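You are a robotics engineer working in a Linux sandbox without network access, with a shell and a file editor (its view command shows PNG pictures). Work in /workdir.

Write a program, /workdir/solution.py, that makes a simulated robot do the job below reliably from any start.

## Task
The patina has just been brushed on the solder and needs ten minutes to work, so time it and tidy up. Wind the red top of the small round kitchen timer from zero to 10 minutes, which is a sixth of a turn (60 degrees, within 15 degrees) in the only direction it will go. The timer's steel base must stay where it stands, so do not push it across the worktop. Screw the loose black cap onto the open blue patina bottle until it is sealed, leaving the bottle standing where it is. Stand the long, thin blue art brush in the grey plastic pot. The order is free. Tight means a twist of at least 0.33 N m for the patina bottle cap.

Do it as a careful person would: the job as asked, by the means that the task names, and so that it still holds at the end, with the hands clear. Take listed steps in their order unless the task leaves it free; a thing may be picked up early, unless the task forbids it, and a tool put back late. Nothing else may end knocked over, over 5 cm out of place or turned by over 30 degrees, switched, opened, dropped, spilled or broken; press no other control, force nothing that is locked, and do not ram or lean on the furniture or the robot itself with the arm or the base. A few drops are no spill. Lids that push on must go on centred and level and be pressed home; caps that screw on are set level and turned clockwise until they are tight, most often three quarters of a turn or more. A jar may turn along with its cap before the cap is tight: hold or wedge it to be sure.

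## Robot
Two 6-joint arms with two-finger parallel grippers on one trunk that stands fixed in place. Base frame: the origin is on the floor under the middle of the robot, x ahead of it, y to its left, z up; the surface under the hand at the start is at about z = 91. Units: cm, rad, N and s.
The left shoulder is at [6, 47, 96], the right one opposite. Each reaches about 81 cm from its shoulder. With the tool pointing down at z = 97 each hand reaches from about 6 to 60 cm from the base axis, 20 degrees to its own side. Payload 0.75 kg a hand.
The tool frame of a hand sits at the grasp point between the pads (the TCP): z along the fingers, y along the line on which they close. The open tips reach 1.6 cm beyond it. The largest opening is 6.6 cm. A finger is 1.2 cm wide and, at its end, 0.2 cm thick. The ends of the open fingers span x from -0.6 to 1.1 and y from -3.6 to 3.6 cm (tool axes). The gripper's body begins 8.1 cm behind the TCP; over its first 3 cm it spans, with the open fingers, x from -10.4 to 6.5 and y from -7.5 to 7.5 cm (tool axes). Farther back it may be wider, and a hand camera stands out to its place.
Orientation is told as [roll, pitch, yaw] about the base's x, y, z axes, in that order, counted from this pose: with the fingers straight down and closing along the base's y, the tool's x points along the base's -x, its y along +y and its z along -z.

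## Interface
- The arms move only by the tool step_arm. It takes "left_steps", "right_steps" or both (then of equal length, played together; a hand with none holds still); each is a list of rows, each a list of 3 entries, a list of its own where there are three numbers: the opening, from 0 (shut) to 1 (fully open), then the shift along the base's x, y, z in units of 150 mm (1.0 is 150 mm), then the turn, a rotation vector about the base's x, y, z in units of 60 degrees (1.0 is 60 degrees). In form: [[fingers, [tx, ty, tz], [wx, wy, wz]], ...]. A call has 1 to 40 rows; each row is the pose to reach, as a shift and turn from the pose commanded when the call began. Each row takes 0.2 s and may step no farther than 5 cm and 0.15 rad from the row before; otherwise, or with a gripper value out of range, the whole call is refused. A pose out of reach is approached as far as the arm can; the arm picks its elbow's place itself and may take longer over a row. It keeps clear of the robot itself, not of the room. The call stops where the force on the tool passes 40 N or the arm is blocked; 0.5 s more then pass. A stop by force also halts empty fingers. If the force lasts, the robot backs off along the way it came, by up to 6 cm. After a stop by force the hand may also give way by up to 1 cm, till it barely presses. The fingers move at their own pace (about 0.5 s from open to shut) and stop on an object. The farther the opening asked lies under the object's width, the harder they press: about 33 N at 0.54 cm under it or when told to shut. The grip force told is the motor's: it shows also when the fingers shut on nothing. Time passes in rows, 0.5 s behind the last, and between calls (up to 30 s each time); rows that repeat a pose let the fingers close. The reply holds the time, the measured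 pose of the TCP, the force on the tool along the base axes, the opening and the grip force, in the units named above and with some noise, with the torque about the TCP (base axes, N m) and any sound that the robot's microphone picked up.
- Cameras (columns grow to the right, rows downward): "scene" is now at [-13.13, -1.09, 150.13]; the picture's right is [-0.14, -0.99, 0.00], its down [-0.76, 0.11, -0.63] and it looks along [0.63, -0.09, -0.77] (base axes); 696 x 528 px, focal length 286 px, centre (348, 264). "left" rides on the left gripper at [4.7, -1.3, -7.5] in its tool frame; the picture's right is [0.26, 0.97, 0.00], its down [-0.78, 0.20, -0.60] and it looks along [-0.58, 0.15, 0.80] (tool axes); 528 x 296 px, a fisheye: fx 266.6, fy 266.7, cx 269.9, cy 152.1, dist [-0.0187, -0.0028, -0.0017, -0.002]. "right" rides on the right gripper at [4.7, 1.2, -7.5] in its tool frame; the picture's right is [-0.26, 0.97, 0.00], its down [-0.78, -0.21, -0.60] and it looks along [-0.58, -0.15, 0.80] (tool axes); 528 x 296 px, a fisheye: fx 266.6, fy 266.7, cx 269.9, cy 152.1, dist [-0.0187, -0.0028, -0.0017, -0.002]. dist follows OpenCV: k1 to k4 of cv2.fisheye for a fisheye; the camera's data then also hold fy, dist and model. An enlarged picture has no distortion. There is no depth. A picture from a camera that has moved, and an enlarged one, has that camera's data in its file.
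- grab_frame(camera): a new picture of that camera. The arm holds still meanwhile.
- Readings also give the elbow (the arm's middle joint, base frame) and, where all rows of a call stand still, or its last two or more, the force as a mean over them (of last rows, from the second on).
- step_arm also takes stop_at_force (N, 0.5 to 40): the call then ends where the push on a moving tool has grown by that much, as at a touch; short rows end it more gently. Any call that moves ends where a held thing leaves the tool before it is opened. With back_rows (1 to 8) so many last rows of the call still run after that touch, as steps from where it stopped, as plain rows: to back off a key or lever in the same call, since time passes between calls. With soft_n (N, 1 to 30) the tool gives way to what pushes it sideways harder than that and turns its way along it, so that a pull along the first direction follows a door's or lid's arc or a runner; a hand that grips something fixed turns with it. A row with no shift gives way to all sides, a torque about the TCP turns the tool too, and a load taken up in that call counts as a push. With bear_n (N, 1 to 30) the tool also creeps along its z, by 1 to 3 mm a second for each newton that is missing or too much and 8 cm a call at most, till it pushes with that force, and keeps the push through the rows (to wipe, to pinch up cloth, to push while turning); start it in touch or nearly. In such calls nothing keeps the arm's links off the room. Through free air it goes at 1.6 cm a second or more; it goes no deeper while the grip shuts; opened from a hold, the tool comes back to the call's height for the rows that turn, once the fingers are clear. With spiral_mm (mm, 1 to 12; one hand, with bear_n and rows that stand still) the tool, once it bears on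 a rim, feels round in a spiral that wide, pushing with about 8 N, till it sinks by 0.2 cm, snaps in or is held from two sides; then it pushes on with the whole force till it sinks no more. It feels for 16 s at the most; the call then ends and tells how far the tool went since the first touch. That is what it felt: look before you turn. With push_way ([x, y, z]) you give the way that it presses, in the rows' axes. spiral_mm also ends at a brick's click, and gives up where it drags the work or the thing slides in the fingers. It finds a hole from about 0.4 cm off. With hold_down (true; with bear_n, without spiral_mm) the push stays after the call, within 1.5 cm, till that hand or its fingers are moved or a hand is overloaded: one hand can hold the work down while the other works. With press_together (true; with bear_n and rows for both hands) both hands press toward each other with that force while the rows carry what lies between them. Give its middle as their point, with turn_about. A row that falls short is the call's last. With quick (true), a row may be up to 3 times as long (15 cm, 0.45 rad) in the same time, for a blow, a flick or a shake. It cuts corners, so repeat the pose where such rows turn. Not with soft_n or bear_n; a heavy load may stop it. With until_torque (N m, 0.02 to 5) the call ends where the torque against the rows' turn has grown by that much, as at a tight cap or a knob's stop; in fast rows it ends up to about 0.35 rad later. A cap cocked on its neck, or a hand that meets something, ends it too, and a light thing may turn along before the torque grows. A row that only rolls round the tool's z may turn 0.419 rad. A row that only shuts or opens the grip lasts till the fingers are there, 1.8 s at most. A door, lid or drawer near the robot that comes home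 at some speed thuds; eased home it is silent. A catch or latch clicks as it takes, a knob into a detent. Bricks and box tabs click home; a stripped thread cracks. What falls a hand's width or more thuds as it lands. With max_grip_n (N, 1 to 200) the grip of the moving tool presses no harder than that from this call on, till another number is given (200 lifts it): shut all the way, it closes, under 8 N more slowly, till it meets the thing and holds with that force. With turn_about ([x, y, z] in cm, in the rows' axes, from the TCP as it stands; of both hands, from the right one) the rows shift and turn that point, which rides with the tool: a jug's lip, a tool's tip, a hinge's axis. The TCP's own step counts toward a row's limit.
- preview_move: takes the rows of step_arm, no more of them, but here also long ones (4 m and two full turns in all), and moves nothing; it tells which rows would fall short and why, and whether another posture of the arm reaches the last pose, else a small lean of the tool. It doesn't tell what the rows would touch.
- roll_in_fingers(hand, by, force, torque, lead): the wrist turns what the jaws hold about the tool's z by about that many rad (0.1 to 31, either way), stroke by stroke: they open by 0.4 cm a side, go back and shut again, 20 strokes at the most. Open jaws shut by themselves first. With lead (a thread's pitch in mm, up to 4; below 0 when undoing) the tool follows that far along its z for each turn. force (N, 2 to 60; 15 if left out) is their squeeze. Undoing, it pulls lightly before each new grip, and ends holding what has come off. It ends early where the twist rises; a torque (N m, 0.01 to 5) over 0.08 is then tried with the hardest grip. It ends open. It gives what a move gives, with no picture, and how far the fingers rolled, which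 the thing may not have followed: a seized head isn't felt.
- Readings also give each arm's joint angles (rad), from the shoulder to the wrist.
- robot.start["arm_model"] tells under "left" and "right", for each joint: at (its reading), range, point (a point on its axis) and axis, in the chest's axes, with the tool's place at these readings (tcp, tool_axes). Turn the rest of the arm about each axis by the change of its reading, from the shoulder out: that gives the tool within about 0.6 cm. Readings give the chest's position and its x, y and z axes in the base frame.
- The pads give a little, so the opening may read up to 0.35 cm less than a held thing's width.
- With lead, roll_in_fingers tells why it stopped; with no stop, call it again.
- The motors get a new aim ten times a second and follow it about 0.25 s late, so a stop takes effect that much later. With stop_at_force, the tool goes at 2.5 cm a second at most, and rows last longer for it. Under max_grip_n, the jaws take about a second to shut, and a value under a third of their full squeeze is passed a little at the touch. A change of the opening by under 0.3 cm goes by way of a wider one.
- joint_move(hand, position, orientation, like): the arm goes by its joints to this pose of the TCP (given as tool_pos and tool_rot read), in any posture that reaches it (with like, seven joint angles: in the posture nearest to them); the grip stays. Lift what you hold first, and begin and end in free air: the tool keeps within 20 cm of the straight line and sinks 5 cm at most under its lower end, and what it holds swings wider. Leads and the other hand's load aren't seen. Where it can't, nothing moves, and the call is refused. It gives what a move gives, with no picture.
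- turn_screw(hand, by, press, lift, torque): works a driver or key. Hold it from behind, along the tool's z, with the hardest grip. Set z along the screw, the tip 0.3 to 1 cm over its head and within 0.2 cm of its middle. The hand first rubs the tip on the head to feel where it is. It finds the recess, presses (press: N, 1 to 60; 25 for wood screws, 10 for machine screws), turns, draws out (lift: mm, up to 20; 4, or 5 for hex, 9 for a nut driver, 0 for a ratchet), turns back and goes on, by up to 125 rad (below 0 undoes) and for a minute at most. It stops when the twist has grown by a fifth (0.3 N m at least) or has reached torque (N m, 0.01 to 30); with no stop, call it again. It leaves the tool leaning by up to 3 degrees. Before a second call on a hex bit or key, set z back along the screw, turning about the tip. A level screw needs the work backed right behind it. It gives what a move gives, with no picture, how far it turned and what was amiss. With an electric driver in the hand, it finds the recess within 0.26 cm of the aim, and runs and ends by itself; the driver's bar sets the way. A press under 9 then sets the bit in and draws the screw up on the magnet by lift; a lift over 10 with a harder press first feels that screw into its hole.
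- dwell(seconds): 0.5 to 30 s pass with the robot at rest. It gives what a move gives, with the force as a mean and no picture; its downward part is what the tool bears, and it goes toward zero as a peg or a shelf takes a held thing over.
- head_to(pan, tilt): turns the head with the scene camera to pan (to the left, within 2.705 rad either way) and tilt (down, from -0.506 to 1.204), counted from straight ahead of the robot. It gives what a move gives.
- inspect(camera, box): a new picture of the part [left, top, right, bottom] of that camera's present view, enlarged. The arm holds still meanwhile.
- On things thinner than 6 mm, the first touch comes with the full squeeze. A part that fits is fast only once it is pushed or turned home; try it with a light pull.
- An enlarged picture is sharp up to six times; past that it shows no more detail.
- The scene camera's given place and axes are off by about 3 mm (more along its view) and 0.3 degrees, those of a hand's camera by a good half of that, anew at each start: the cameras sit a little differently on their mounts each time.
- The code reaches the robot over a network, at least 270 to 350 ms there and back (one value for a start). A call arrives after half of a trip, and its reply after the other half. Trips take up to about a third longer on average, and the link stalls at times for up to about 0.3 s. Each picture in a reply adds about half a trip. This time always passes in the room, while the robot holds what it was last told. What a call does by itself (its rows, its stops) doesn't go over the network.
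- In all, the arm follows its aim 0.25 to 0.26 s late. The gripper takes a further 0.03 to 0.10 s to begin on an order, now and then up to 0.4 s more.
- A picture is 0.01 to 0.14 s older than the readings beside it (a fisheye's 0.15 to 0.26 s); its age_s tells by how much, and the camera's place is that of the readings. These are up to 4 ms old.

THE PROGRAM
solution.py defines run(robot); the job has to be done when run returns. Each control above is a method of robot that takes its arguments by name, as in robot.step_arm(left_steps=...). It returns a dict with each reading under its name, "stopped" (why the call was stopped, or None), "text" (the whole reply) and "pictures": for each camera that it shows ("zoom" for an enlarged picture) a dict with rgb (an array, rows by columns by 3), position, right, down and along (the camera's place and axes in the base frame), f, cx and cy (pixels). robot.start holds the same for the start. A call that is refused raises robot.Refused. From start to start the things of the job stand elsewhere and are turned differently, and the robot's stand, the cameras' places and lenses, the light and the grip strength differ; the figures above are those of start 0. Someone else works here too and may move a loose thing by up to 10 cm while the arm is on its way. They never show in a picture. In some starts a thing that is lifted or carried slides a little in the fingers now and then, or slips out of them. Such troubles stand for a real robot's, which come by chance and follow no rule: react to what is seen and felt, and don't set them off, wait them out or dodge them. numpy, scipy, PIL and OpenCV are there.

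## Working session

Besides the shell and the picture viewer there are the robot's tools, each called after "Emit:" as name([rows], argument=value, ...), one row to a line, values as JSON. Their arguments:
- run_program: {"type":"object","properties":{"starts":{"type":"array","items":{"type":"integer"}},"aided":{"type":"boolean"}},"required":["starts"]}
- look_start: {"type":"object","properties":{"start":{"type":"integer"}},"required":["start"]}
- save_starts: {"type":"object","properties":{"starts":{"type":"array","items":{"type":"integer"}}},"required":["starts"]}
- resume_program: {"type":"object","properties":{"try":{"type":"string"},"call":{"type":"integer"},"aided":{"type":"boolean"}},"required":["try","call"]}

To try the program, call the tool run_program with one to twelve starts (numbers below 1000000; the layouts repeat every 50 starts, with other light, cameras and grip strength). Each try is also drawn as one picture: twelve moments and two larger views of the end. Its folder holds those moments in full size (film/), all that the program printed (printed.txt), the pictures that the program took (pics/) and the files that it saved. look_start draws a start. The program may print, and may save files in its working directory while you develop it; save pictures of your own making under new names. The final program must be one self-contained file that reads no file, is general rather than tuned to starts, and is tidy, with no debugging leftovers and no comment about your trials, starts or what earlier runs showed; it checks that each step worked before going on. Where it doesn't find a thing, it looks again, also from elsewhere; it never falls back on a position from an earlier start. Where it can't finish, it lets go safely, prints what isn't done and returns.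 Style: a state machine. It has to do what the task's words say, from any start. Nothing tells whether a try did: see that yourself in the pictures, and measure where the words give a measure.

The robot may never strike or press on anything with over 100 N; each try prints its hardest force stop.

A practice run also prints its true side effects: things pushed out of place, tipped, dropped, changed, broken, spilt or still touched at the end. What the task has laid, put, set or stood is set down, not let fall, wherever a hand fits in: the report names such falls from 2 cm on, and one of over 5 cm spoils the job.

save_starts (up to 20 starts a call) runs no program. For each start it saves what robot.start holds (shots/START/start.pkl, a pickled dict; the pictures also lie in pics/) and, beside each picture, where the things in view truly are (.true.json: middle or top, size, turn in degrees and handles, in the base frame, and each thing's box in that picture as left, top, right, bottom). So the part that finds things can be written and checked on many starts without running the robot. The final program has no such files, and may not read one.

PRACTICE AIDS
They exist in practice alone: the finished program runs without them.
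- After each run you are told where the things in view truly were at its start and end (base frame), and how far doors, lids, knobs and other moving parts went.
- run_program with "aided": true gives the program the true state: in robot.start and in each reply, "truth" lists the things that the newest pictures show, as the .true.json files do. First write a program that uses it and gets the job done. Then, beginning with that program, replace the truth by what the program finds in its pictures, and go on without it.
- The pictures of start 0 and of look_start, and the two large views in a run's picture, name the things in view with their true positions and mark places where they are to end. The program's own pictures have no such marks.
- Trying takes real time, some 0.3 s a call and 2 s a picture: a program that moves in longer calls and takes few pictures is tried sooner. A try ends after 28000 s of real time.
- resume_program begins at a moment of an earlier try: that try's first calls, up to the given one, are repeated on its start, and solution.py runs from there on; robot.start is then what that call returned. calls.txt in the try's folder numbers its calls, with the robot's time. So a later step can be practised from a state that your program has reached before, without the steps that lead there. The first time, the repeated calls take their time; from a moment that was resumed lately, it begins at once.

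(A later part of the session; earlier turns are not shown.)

Emit:
run_program(starts=[350,364,384,353,361,370,371,313,355,365], aided=true)

```text
start 350: the program ran to its end; ended at 98 s after 69 calls; force stops 0; side effects: none; picture: runs/041_start350/film.png
truly, at the start (base frame, cm): timer dial middle [36.9, 5.0, 95.8], turned to 0.0 degrees (shut 0.0, open 355.0); patina bottle middle [50.2, -22.7, 98.4], turned -128.0 degrees; patina brush middle [68.0, 33.5, 91.5], turned -2.0 degrees; brush pot top [44.2, 29.3, 91.4], turned -25.0 degrees; kitchen timer middle [36.9, 5.0, 92.7], turned 146.0 degrees; brush pot middle [44.2, 29.3, 96.0], turned -25.0 degrees; patina bottle cap middle [42.0, -30.0, 91.8], turned -90.0 degrees; heart suncatcher middle [59.3, 12.0, 91.2], turned -82.0 degrees; leaf suncatcher middle [61.9, 23.4, 91.2], turned -96.0 degrees; supply unit drawer middle [51.4, 8.0, 78.8], slid to 0.0 (shut 0.0, open 47.5)
truly, at the end (base frame, cm): timer dial middle [36.9, 5.0, 95.8], turned to 0.0 degrees (shut 0.0, open 355.0); patina bottle middle [50.2, -22.7, 98.4], turned -128.0 degrees; patina brush middle [45.7, 26.7, 101.3], turned -58.0 degrees; brush pot top [44.2, 29.3, 91.4], turned -25.0 degrees; kitchen timer middle [36.9, 5.0, 92.7], turned 146.0 degrees; brush pot middle [44.2, 29.3, 96.0], turned -25.0 degrees; patina bottle cap middle [42.0, -30.0, 91.8], turned -90.0 degrees; grinder switch middle [55.9, 69.4, 95.7], turned to -7.0 degrees (shut -7.0, open 7.0)
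truly, parts that move: timer dial turns from 0 (shut) to 355 (open) degrees: 0 at the start, 0 to 0 on the way, 0 at the end; supply unit drawer slides from 0 (shut) to 475 (open) mm: 0 at the start, 0 to 0 on the way, 0 at the end; grinder switch turns from -7 (shut) to 7 (open) degrees: -7 at the start, -7 to -7 on the way, -7 at the end; towel unit drawer slides from 0 (shut) to 475 (open) mm: 0 at the start, 0 to 0 on the way, 0 at the end; spray trigger turns from 0 (shut) to 20 (open) degrees: -0 at the start, -0 to -0 on the way, -0 at the end; light box power button slides from 0 (shut) to 2 (open) mm: -0 at the start, -0 to -0 on the way, -0 at the end; top tool unit drawer slides from 0 (shut) to 475 (open) mm: 0 at the start, 0 to 0 on the way, 0 at the end; diamond bit turns from 0 (shut) to 360 (open) degrees: 0 at the start, 0 to 0 on the way, 0 at the end

start 364: the program ran to its end; ended at 158 s after 120 calls; force stops 0; side effects: none; picture: runs/041_start364/film.png
truly, at the start (base frame, cm): timer dial middle [35.5, -7.6, 95.8], turned to 0.0 degrees (shut 0.0, open 355.0); patina bottle middle [30.1, -24.5, 98.4], turned -84.0 degrees; patina brush middle [68.0, 33.5, 91.5], turned -2.0 degrees; brush pot top [48.5, 32.3, 91.4], turned 70.0 degrees; kitchen timer middle [35.5, -7.6, 92.7], turned 100.0 degrees; patina bottle cap middle [42.0, -30.0, 91.8], turned -90.0 degrees; brush pot middle [48.5, 32.3, 96.0], turned 70.0 degrees; heart suncatcher middle [59.3, 12.0, 91.2], turned -82.0 degrees; leaf suncatcher middle [61.9, 23.4, 91.2], turned -96.0 degrees
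truly, at the end (base frame, cm): timer dial middle [35.5, -7.6, 95.8], turned to 0.0 degrees (shut 0.0, open 355.0); patina bottle middle [30.1, -24.5, 98.4], turned -84.0 degrees; patina brush middle [50.1, 29.8, 101.3], turned -60.0 degrees; brush pot top [48.5, 32.3, 91.4], turned 70.0 degrees; kitchen timer middle [35.5, -7.6, 92.7], turned 100.0 degrees; brush pot middle [48.5, 32.3, 96.0], turned 70.0 degrees; patina bottle cap middle [42.0, -30.0, 91.8], turned -90.0 degrees; grinder switch middle [55.9, 69.4, 95.7], turned to -7.0 degrees (shut -7.0, open 7.0)
truly, parts that move: timer dial turns from 0 (shut) to 355 (open) degrees: 0 at the start, 0 to 0 on the way, 0 at the end; towel unit drawer slides from 0 (shut) to 475 (open) mm: 0 at the start, 0 to 0 on the way, 0 at the end; grinder switch turns from -7 (shut) to 7 (open) degrees: -7 at the start, -7 to -7 on the way, -7 at the end; light box power button slides from 0 (shut) to 2 (open) mm: -0 at the start, -0 to -0 on the way, -0 at the end; spray trigger turns from 0 (shut) to 20 (open) degrees: -0 at the start, -0 to -0 on the way, -0 at the end; diamond bit turns from 0 (shut) to 360 (open) degrees: 0 at the start, 0 to 0 on the way, 0 at the end; top tool unit drawer slides from 0 (shut) to 475 (open) mm: 0 at the start, 0 to 0 on the way, 0 at the end; supply unit drawer slides from 0 (shut) to 475 (open) mm: 0 at the start, 0 to 0 on the way, 0 at the end
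PICK_BRUSH: the brush is not where it was

start 384: the program ran to its end; ended at 140 s after 87 calls; force stops 0; side effects: none; picture: runs/041_start384/film.png
truly, at the start (base frame, cm): timer dial middle [56.7, -9.9, 95.8], turned to 0.0 degrees (shut 0.0, open 355.0); patina bottle middle [31.5, -38.6, 98.4], turned 54.0 degrees; patina brush middle [68.0, 23.5, 91.5], turned -2.0 degrees; brush pot top [38.1, 21.5, 91.4], turned 51.0 degrees; kitchen timer middle [56.7, -9.9, 92.7], turned -26.0 degrees; patina bottle cap middle [42.0, -40.0, 91.8], turned -90.0 degrees; brush pot middle [38.1, 21.5, 96.0], turned 51.0 degrees; grinder switch middle [55.9, 59.4, 95.7], turned to -7.0 degrees (shut -7.0, open 7.0); blue glass with a burr middle [63.5, 66.5, 100.1], turned -80.0 degrees; top tool unit drawer middle [51.2, 48.0, 78.5], slid to 0.0 (shut 0.0, open 47.5); towel unit drawer middle [51.4, -42.0, 78.8], slid to 0.0 (shut 0.0, open 47.5)
truly, at the end (base frame, cm): timer dial middle [56.7, -9.9, 95.8], turned to 0.0 degrees (shut 0.0, open 355.0); patina bottle middle [31.5, -38.6, 98.4], turned 54.0 degrees; patina brush middle [38.6, 18.6, 101.3], turned -75.0 degrees; brush pot top [38.1, 21.5, 91.4], turned 51.0 degrees; kitchen timer middle [56.7, -9.9, 92.7], turned -26.0 degrees; patina bottle cap middle [42.0, -40.0, 91.8], turned -90.0 degrees; grinder switch middle [55.9, 59.4, 95.7], turned to -7.0 degrees (shut -7.0, open 7.0); brush pot middle [38.1, 21.5, 96.0], turned 51.0 degrees; blue glass with a burr middle [63.5, 66.5, 100.1], turned -80.0 degrees
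truly, parts that move: timer dial turns from 0 (shut) to 355 (open) degrees: 0 at the start, 0 to 0 on the way, 0 at the end; grinder switch turns from -7 (shut) to 7 (open) degrees: -7 at the start, -7 to -7 on the way, -7 at the end; top tool unit drawer slides from 0 (shut) to 475 (open) mm: 0 at the start, 0 to 0 on the way, 0 at the end; towel unit drawer slides from 0 (shut) to 475 (open) mm: 0 at the start, 0 to 0 on the way, 0 at the end; spray trigger turns from 0 (shut) to 20 (open) degrees: -0 at the start, -0 to -0 on the way, -0 at the end; light box power button slides from 0 (shut) to 2 (open) mm: -0 at the start, -0 to -0 on the way, -0 at the end; supply unit drawer slides from 0 (shut) to 475 (open) mm: 0 at the start, 0 to 0 on the way, 0 at the end; diamond bit turns from 0 (shut) to 360 (open) degrees: 0 at the start, 0 to 0 on the way, 0 at the end

start 353: the program ran to its end; ended at 414 s after 283 calls; force stops 0; side effects: none; picture: runs/041_start353/film.png
truly, at the start (base frame, cm): timer dial middle [48.8, -4.5, 95.8], turned to 0.0 degrees (shut 0.0, open 355.0); patina bottle middle [31.5, -25.5, 98.4], turned 130.0 degrees; patina brush middle [68.0, 38.5, 91.5], turned -2.0 degrees; brush pot top [44.5, 37.9, 91.4], turned -54.0 degrees; kitchen timer middle [48.8, -4.5, 92.7], turned -68.0 degrees; patina bottle cap middle [42.0, -25.0, 91.8], turned -90.0 degrees; brush pot middle [44.5, 37.9, 96.0], turned -54.0 degrees; heart suncatcher middle [59.3, 17.0, 91.2], turned -82.0 degrees
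truly, at the end (base frame, cm): timer dial middle [48.8, -4.5, 95.8], turned to 0.0 degrees (shut 0.0, open 355.0); patina bottle middle [31.5, -25.5, 98.4], turned 130.0 degrees; patina brush middle [67.4, 37.8, 91.5], turned 4.0 degrees; brush pot top [44.5, 37.9, 91.4], turned -54.0 degrees; kitchen timer middle [48.8, -4.5, 92.7], turned -68.0 degrees; brush pot middle [44.5, 37.9, 96.0], turned -54.0 degrees; grinder switch middle [55.9, 74.4, 95.7], turned to -7.0 degrees (shut -7.0, open 7.0); patina bottle cap middle [42.0, -25.0, 91.8], turned -90.0 degrees
truly, parts that move: timer dial turns from 0 (shut) to 355 (open) degrees: 0 at the start, 0 to 0 on the way, 0 at the end; grinder switch turns from -7 (shut) to 7 (open) degrees: -7 at the start, -7 to -7 on the way, -7 at the end; towel unit drawer slides from 0 (shut) to 475 (open) mm: 0 at the start, 0 to 0 on the way, 0 at the end; spray trigger turns from 0 (shut) to 20 (open) degrees: -0 at the start, -0 to -0 on the way, -0 at the end; light box power button slides from 0 (shut) to 2 (open) mm: -0 at the start, -0 to -0 on the way, -0 at the end
STAND_BRUSH: no way was found to stand the brush in the pot
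STAND_BRUSH: no way was found to stand the brush in the pot
STAND_BRUSH: no way was found to stand the brush in the pot
STAND_BRUSH: no way was found to stand the brush in the pot
STAND_BRUSH: no way was found to stand the brush in the pot
STAND_BRUSH: no way was found to stand the brush in the pot
STAND_BRUSH: no way was found to stand the brush in the pot
STAND_BRUSH: no way was found to stand the brush in the pot
Not done: standing the brush in the pot

start 361: the program ran to its end; ended at 463 s after 294 calls; force stops 0; side effects: none; picture: runs/041_start361/film.png
truly, at the start (base frame, cm): timer dial middle [42.8, 7.2, 95.8], turned to 0.0 degrees (shut 0.0, open 355.0); patina bottle middle [41.0, -16.6, 98.4], turned -24.0 degrees; patina brush middle [68.0, 38.5, 91.5], turned -2.0 degrees; brush pot top [37.5, 33.0, 91.4], turned 161.0 degrees; kitchen timer middle [42.8, 7.2, 92.7], turned 105.0 degrees; brush pot middle [37.5, 33.0, 96.0], turned 161.0 degrees; patina bottle cap middle [42.0, -25.0, 91.8], turned -90.0 degrees; heart suncatcher middle [59.3, 17.0, 91.2], turned -82.0 degrees
truly, at the end (base frame, cm): timer dial middle [42.8, 7.2, 95.8], turned to 0.0 degrees (shut 0.0, open 355.0); patina bottle middle [41.0, -16.6, 98.4], turned -24.0 degrees; patina brush middle [68.7, 39.1, 91.5], turned 6.0 degrees; brush pot top [37.5, 33.0, 91.4], turned 161.0 degrees; kitchen timer middle [42.8, 7.2, 92.7], turned 105.0 degrees; brush pot middle [37.5, 33.0, 96.0], turned 161.0 degrees; grinder switch middle [55.9, 74.4, 95.7], turned to -7.0 degrees (shut -7.0, open 7.0); patina bottle cap middle [42.0, -25.0, 91.8], turned -90.0 degrees
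truly, parts that move: timer dial turns from 0 (shut) to 355 (open) degrees: 0 at the start, 0 to 0 on the way, 0 at the end; grinder switch turns from -7 (shut) to 7 (open) degrees: -7 at the start, -7 to -7 on the way, -7 at the end; spray trigger turns from 0 (shut) to 20 (open) degrees: -0 at the start, -0 to -0 on the way, -0 at the end; light box power button slides from 0 (shut) to 2 (open) mm: -0 at the start, -0 to -0 on the way, -0 at the end; top tool unit drawer slides from 0 (shut) to 475 (open) mm: 0 at the start, 0 to 0 on the way, 0 at the end
STAND_BRUSH: no way was found to stand the brush in the pot
STAND_BRUSH: no way was found to stand the brush in the pot
STAND_BRUSH: no way was found to stand the brush in the pot
STAND_BRUSH: no way was found to stand the brush in the pot
STAND_BRUSH: no way was found to stand the brush in the pot
STAND_BRUSH: no way was found to stand the brush in the pot
STAND_BRUSH: no way was found to stand the brush in the pot
STAND_BRUSH: no way was found to stand the brush in the pot
Not done: standing the brush in the pot

start 370: the program ran to its end; ended at 79 s after 61 calls; force stops 0; side effects: none; picture: runs/041_start370/film.png
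truly, at the start (base frame, cm): timer dial middle [47.5, -4.9, 95.8], turned to 0.0 degrees (shut 0.0, open 355.0); patina bottle middle [41.8, -26.4, 98.4], turned -53.0 degrees; patina brush middle [63.0, 28.5, 91.5], turned -2.0 degrees; brush pot top [27.1, 7.7, 91.4], turned 16.0 degrees; kitchen timer middle [47.5, -4.9, 92.7], turned -61.0 degrees; patina bottle cap middle [37.0, -35.0, 91.8], turned -90.0 degrees; grinder switch middle [50.9, 64.4, 95.7], turned to -7.0 degrees (shut -7.0, open 7.0); brush pot middle [27.1, 7.7, 96.0], turned 16.0 degrees; blue glass with a burr middle [58.5, 71.5, 100.1], turned -80.0 degrees; top tool unit drawer middle [46.2, 53.0, 78.5], slid to 0.0 (shut 0.0, open 47.5); light box middle [64.5, 44.0, 92.1], turned 0.0 degrees
truly, at the end (base frame, cm): timer dial middle [47.5, -4.9, 95.8], turned to 0.0 degrees (shut 0.0, open 355.0); patina bottle middle [41.8, -26.4, 98.4], turned -53.0 degrees; patina brush middle [28.5, 5.1, 101.3], turned -69.0 degrees; kitchen timer middle [47.5, -4.9, 92.7], turned -61.0 degrees; patina bottle cap middle [37.0, -35.0, 91.8], turned -90.0 degrees; grinder switch middle [50.9, 64.4, 95.7], turned to -7.0 degrees (shut -7.0, open 7.0); blue glass with a burr middle [58.5, 71.5, 100.1], turned -80.0 degrees
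truly, parts that move: timer dial turns from 0 (shut) to 355 (open) degrees: 0 at the start, 0 to 0 on the way, 0 at the end; grinder switch turns from -7 (shut) to 7 (open) degrees: -7 at the start, -7 to -7 on the way, -7 at the end; top tool unit drawer slides from 0 (shut) to 475 (open) mm: 0 at the start, 0 to 0 on the way, 0 at the end; towel unit drawer slides from 0 (shut) to 475 (open) mm: 0 at the start, 0 to 0 on the way, 0 at the end; spray trigger turns from 0 (shut) to 20 (open) degrees: -0 at the start, -0 to -0 on the way, -0 at the end; light box power button slides from 0 (shut) to 2 (open) mm: -0 at the start, -0 to -0 on the way, -0 at the end; supply unit drawer slides from 0 (shut) to 475 (open) mm: 0 at the start, 0 to 0 on the way, 0 at the end; diamond bit turns from 0 (shut) to 360 (open) degrees: 0 at the start, 0 to 0 on the way, 0 at the end

start 371: the program ran to its end; ended at 98 s after 71 calls; force stops 0; side effects: none; picture: runs/041_start371/film.png
truly, at the start (base frame, cm): timer dial middle [50.0, -7.4, 95.8], turned to 0.0 degrees (shut 0.0, open 355.0); patina bottle middle [28.5, -19.7, 98.4], turned 75.0 degrees; patina brush middle [63.0, 28.5, 91.5], turned -2.0 degrees; brush pot top [41.8, 7.0, 91.4], turned 177.0 degrees; kitchen timer middle [50.0, -7.4, 92.7], turned 154.0 degrees; patina bottle cap middle [37.0, -35.0, 91.8], turned -90.0 degrees; grinder switch middle [50.9, 64.4, 95.7], turned to -7.0 degrees (shut -7.0, open 7.0); brush pot middle [41.8, 7.0, 96.0], turned 177.0 degrees; blue glass with a burr middle [58.5, 71.5, 100.1], turned -80.0 degrees; top tool unit drawer middle [46.2, 53.0, 78.5], slid to 0.0 (shut 0.0, open 47.5); light box middle [64.5, 44.0, 92.1], turned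 0.0 degrees; heart suncatcher middle [54.3, 7.0, 91.2], turned -82.0 degrees
truly, at the end (base frame, cm): timer dial middle [50.0, -7.4, 95.8], turned to 0.0 degrees (shut 0.0, open 355.0); patina bottle middle [28.5, -19.7, 98.4], turned 75.0 degrees; patina brush middle [40.0, 4.6, 101.3], turned -125.0 degrees; brush pot top [41.8, 7.0, 91.4], turned 177.0 degrees; kitchen timer middle [50.0, -7.4, 92.7], turned 154.0 degrees; patina bottle cap middle [37.0, -35.0, 91.8], turned -90.0 degrees; grinder switch middle [50.9, 64.4, 95.7], turned to -7.0 degrees (shut -7.0, open 7.0); blue glass with a burr middle [58.5, 71.5, 100.1], turned -80.0 degrees
truly, parts that move: timer dial turns from 0 (shut) to 355 (open) degrees: 0 at the start, 0 to 0 on the way, 0 at the end; grinder switch turns from -7 (shut) to 7 (open) degrees: -7 at the start, -7 to -7 on the way, -7 at the end; top tool unit drawer slides from 0 (shut) to 475 (open) mm: 0 at the start, 0 to 0 on the way, 0 at the end; towel unit drawer slides from 0 (shut) to 475 (open) mm: 0 at the start, 0 to 0 on the way, 0 at the end; spray trigger turns from 0 (shut) to 20 (open) degrees: -0 at the start, -0 to -0 on the way, -0 at the end; light box power button slides from 0 (shut) to 2 (open) mm: -0 at the start, -0 to -0 on the way, -0 at the end; supply unit drawer slides from 0 (shut) to 475 (open) mm: 0 at the start, 0 to 0 on the way, 0 at the end; diamond bit turns from 0 (shut) to 360 (open) degrees: 0 at the start, 0 to 0 on the way, 0 at the end

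start 313: the program ran to its end; ended at 194 s after 154 calls; force stops 0; side effects: none; picture: runs/041_start313/film.png
truly, at the start (base frame, cm): timer dial middle [28.2, 1.4, 95.8], turned to 0.0 degrees (shut 0.0, open 355.0); patina bottle middle [44.2, -6.2, 98.4], turned -170.0 degrees; patina brush middle [63.0, 38.5, 91.5], turned -2.0 degrees; brush pot top [43.5, 12.7, 91.4], turned -9.0 degrees; kitchen timer middle [28.2, 1.4, 92.7], turned -20.0 degrees; brush pot middle [43.5, 12.7, 96.0], turned -9.0 degrees; patina bottle cap middle [37.0, -25.0, 91.8], turned -90.0 degrees; heart suncatcher middle [54.3, 17.0, 91.2], turned -82.0 degrees; leaf suncatcher middle [56.9, 28.5, 91.2], turned -96.0 degrees; supply unit drawer middle [46.4, 13.0, 78.8], slid to 0.0 (shut 0.0, open 47.5)
truly, at the end (base frame, cm): timer dial middle [28.2, 1.4, 95.8], turned to 0.0 degrees (shut 0.0, open 355.0); patina bottle middle [44.2, -6.2, 98.4], turned -170.0 degrees; patina brush middle [44.4, 9.9, 101.3], turned -72.0 degrees; brush pot top [43.5, 12.7, 91.4], turned -10.0 degrees; kitchen timer middle [28.2, 1.4, 92.7], turned -20.0 degrees; grinder switch middle [50.9, 74.4, 95.7], turned to -7.0 degrees (shut -7.0, open 7.0); patina bottle cap middle [37.0, -25.0, 91.8], turned -90.0 degrees
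truly, parts that move: timer dial turns from 0 (shut) to 355 (open) degrees: 0 at the start, 0 to 0 on the way, 0 at the end; supply unit drawer slides from 0 (shut) to 475 (open) mm: 0 at the start, 0 to 0 on the way, 0 at the end; grinder switch turns from -7 (shut) to 7 (open) degrees: -7 at the start, -7 to -7 on the way, -7 at the end; towel unit drawer slides from 0 (shut) to 475 (open) mm: 0 at the start, 0 to 0 on the way, 0 at the end; spray trigger turns from 0 (shut) to 20 (open) degrees: -0 at the start, -0 to -0 on the way, -0 at the end; light box power button slides from 0 (shut) to 2 (open) mm: -0 at the start, -0 to -0 on the way, -0 at the end; top tool unit drawer slides from 0 (shut) to 475 (open) mm: 0 at the start, 0 to 0 on the way, 0 at the end
STAND_BRUSH: no way was found to stand the brush in the pot
STAND_BRUSH: no way was found to stand the brush in the pot
PICK_BRUSH: the brush is not where it was

start 355: the program ran to its end; ended at 97 s after 74 calls; force stops 0; side effects: none; picture: runs/041_start355/film.png
truly, at the start (base frame, cm): timer dial middle [27.6, 5.9, 95.8], turned to 0.0 degrees (shut 0.0, open 355.0); patina bottle middle [49.5, -6.8, 98.4], turned -45.0 degrees; patina brush middle [63.0, 38.5, 91.5], turned -2.0 degrees; brush pot top [41.8, 21.0, 91.4], turned -50.0 degrees; kitchen timer middle [27.6, 5.9, 92.7], turned 24.0 degrees; brush pot middle [41.8, 21.0, 96.0], turned -50.0 degrees; patina bottle cap middle [37.0, -25.0, 91.8], turned -90.0 degrees; heart suncatcher middle [54.3, 17.0, 91.2], turned -82.0 degrees; leaf suncatcher middle [56.9, 28.4, 91.2], turned -96.0 degrees; supply unit drawer middle [46.4, 13.0, 78.8], slid to 0.0 (shut 0.0, open 47.5)
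truly, at the end (base frame, cm): timer dial middle [27.6, 5.9, 95.8], turned to 0.0 degrees (shut 0.0, open 355.0); patina bottle middle [49.5, -6.8, 98.4], turned -45.0 degrees; patina brush middle [39.9, 18.6, 101.3], turned -129.0 degrees; brush pot top [41.8, 21.0, 91.4], turned -50.0 degrees; kitchen timer middle [27.6, 5.9, 92.7], turned 24.0 degrees; grinder switch middle [50.9, 74.4, 95.7], turned to -7.0 degrees (shut -7.0, open 7.0); patina bottle cap middle [37.0, -25.0, 91.8], turned -90.0 degrees; brush pot middle [41.8, 21.0, 96.0], turned -50.0 degrees
truly, parts that move: timer dial turns from 0 (shut) to 355 (open) degrees: 0 at the start, 0 to 0 on the way, 0 at the end; supply unit drawer slides from 0 (shut) to 475 (open) mm: 0 at the start, 0 to 0 on the way, 0 at the end; grinder switch turns from -7 (shut) to 7 (open) degrees: -7 at the start, -7 to -7 on the way, -7 at the end; towel unit drawer slides from 0 (shut) to 475 (open) mm: 0 at the start, 0 to 0 on the way, 0 at the end; spray trigger turns from 0 (shut) to 20 (open) degrees: -0 at the start, -0 to -0 on the way, -0 at the end; light box power button slides from 0 (shut) to 2 (open) mm: -0 at the start, -0 to -0 on the way, -0 at the end; diamond bit turns from 0 (shut) to 360 (open) degrees: 0 at the start, 0 to 0 on the way, 0 at the end; top tool unit drawer slides from 0 (shut) to 475 (open) mm: 0 at the start, 0 to 0 on the way, 0 at the end

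start 365: the program ran to its end; ended at 400 s after 281 calls; force stops 0; side effects: none; picture: runs/041_start365/film.png
truly, at the start (base frame, cm): timer dial middle [30.4, 10.3, 95.8], turned to 0.0 degrees (shut 0.0, open 355.0); patina bottle middle [48.8, -7.2, 98.4], turned 137.0 degrees; patina brush middle [63.0, 38.5, 91.5], turned -2.0 degrees; brush pot top [39.2, 27.9, 91.4], turned -105.0 degrees; kitchen timer middle [30.4, 10.3, 92.7], turned -89.0 degrees; brush pot middle [39.2, 27.9, 96.0], turned -105.0 degrees; patina bottle cap middle [37.0, -25.0, 91.8], turned -90.0 degrees; heart suncatcher middle [54.3, 17.0, 91.2], turned -82.0 degrees; leaf suncatcher middle [56.9, 28.5, 91.2], turned -96.0 degrees; supply unit drawer middle [46.4, 13.0, 78.8], slid to 0.0 (shut 0.0, open 47.5); bluebird suncatcher middle [66.3, -58.2, 92.3], turned -88.0 degrees
truly, at the end (base frame, cm): timer dial middle [30.4, 10.3, 95.8], turned to 0.0 degrees (shut 0.0, open 355.0); patina bottle middle [48.8, -7.2, 98.4], turned 137.0 degrees; patina brush middle [62.4, 38.3, 91.5], turned 7.0 degrees; brush pot top [39.2, 27.9, 91.4], turned -105.0 degrees; kitchen timer middle [30.4, 10.3, 92.7], turned -89.0 degrees; brush pot middle [39.2, 27.9, 96.0], turned -105.0 degrees; grinder switch middle [50.9, 74.4, 95.7], turned to -7.0 degrees (shut -7.0, open 7.0); patina bottle cap middle [37.0, -25.0, 91.8], turned -90.0 degrees
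truly, parts that move: timer dial turns from 0 (shut) to 355 (open) degrees: 0 at the start, 0 to 0 on the way, 0 at the end; supply unit drawer slides from 0 (shut) to 475 (open) mm: 0 at the start, 0 to 0 on the way, 0 at the end; grinder switch turns from -7 (shut) to 7 (open) degrees: -7 at the start, -7 to -7 on the way, -7 at the end; spray trigger turns from 0 (shut) to 20 (open) degrees: -0 at the start, -0 to -0 on the way, -0 at the end; light box power button slides from 0 (shut) to 2 (open) mm: -0 at the start, -0 to -0 on the way, -0 at the end
STAND_BRUSH: no way was found to stand the brush in the pot
STAND_BRUSH: no way was found to stand the brush in the pot
STAND_BRUSH: no way was found to stand the brush in the pot
STAND_BRUSH: no way was found to stand the brush in the pot
STAND_BRUSH: no way was found to stand the brush in the pot
STAND_BRUSH: no way was found to stand the brush in the pot
STAND_BRUSH: no way was found to stand the brush in the pot
STAND_BRUSH: no way was found to stand the brush in the pot
Not done: standing the brush in the pot
```

```bash
cd /workdir && for d in runs/041_*; do echo $d; grep "SETB\|MOVED.*91.5\] \[.*91.5\|held\| in ((" $d/trace.txt | cut -d' ' -f3- | sed 's/mid err.*//' | cut -c1-130; done
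```

```text
runs/041_start313
SETBACK STAND_BRUSH Setback('no way was found to stand the brush in the pot')
SETBACK STAND_BRUSH Setback('no way was found to stand the brush in the pot')
MOVED patina brush [61.8 38.6 91.5] [55.8 38.4 91.5] -1.00 -1.00 0
SETBACK PICK_BRUSH Moved('the brush is not where it was')
held brush [12.74 0.2 -4.26] [14.44 0.21 1.13] 0.90 (tip err [1.82 -1.07 0.49] 
held brush [14.44 0.21 1.13] [14.43 0.21 1.49] 0.86 (tip err [0.22 -0.63 -0.14] 
in ((brush [44.1 10.9 102.7 -72 71]) (pot [43.5 12.7 96 -9 0]))
runs/041_start350
held brush [12.16 0.28 -5.01] [13.39 0.29 -5.25] 0.89 (tip err [0.78 0.4 -0.39] 
in ((brush [44.5 27.6 102.9 -52 71]) (pot [44.2 29.3 96 -25 0]))
runs/041_start353
SETBACK STAND_BRUSH Setback('no way was found to stand the brush in the pot')
SETBACK STAND_BRUSH Setback('no way was found to stand the brush in the pot')
SETBACK STAND_BRUSH Setback('no way was found to stand the brush in the pot')
SETBACK STAND_BRUSH Setback('no way was found to stand the brush in the pot')
SETBACK STAND_BRUSH Setback('no way was found to stand the brush in the pot')
SETBACK STAND_BRUSH Setback('no way was found to stand the brush in the pot')
SETBACK STAND_BRUSH Setback('no way was found to stand the brush in the pot')
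SETBACK STAND_BRUSH Setback('no way was found to stand the brush in the pot')
runs/041_start355
held brush [13.69 0.17 2.71] [13.53 0.17 -2.48] 0.87 (tip err [0.19 -0.34 -0.37] 
held brush [13.53 0.17 -2.48] [13.53 0.17 -2.48] 0.82 (tip err [1 0.88 0.36] 
in ((brush [40.9 19.4 102.5 -128 79]) (pot [41.8 21 96 -50 0]))
runs/041_start361
SETBACK STAND_BRUSH Setback('no way was found to stand the brush in the pot')
SETBACK STAND_BRUSH Setback('no way was found to stand the brush in the pot')
SETBACK STAND_BRUSH Setback('no way was found to stand the brush in the pot')
SETBACK STAND_BRUSH Setback('no way was found to stand the brush in the pot')
SETBACK STAND_BRUSH Setback('no way was found to stand the brush in the pot')
SETBACK STAND_BRUSH Setback('no way was found to stand the brush in the pot')
SETBACK STAND_BRUSH Setback('no way was found to stand the brush in the pot')
SETBACK STAND_BRUSH Setback('no way was found to stand the brush in the pot')
runs/041_start364
SETBACK PICK_BRUSH Moved('the brush is not where it was')
held brush [13.47 0.84 -1.26] [14.11 0.89 5.08] 0.99 (tip err [1.31 0.7 -0.55] 
held brush [14.11 0.89 5.08] [14.11 0.89 5.08] 0.93 (tip err [0.66 1.21 -0.55] 
in ((brush [48.9 30.2 102.9 -60 73]) (pot [48.5 32.3 96 70 0]))
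runs/041_start365
SETBACK STAND_BRUSH Setback('no way was found to stand the brush in the pot')
SETBACK STAND_BRUSH Setback('no way was found to stand the brush in the pot')
SETBACK STAND_BRUSH Setback('no way was found to stand the brush in the pot')
SETBACK STAND_BRUSH Setback('no way was found to stand the brush in the pot')
SETBACK STAND_BRUSH Setback('no way was found to stand the brush in the pot')
SETBACK STAND_BRUSH Setback('no way was found to stand the brush in the pot')
SETBACK STAND_BRUSH Setback('no way was found to stand the brush in the pot')
SETBACK STAND_BRUSH Setback('no way was found to stand the brush in the pot')
runs/041_start370
held brush [12.6 0.19 -3.94] [12.73 0.19 -3.62] 0.87 (tip err [-0.41 -0.21 -0.06] 
in ((brush [28.2 5.7 102.5 -70 71]) (pot [27.1 7.7 96 16 0]))
runs/041_start371
held brush [13.8 0.12 2.85] [13.92 0.13 -2.46] 0.83 (tip err [-0.09 0.54 -0.59] 
held brush [13.92 0.13 -2.46] [13.92 0.13 -2.46] 0.65 (tip err [1.27 1.86 -0.04] 
in ((brush [40.3 5.5 102.9 -127 80]) (pot [41.8 7 96 177 0]))
runs/041_start384
held brush [13.14 -0.16 -2.53] [13.71 -0.17 -2.7] 0.93 (tip err [-0.7 -0.14 -0.07] 
in ((brush [39 19.2 102.4 -76 72]) (pot [38.1 21.5 96 51 0]))
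```

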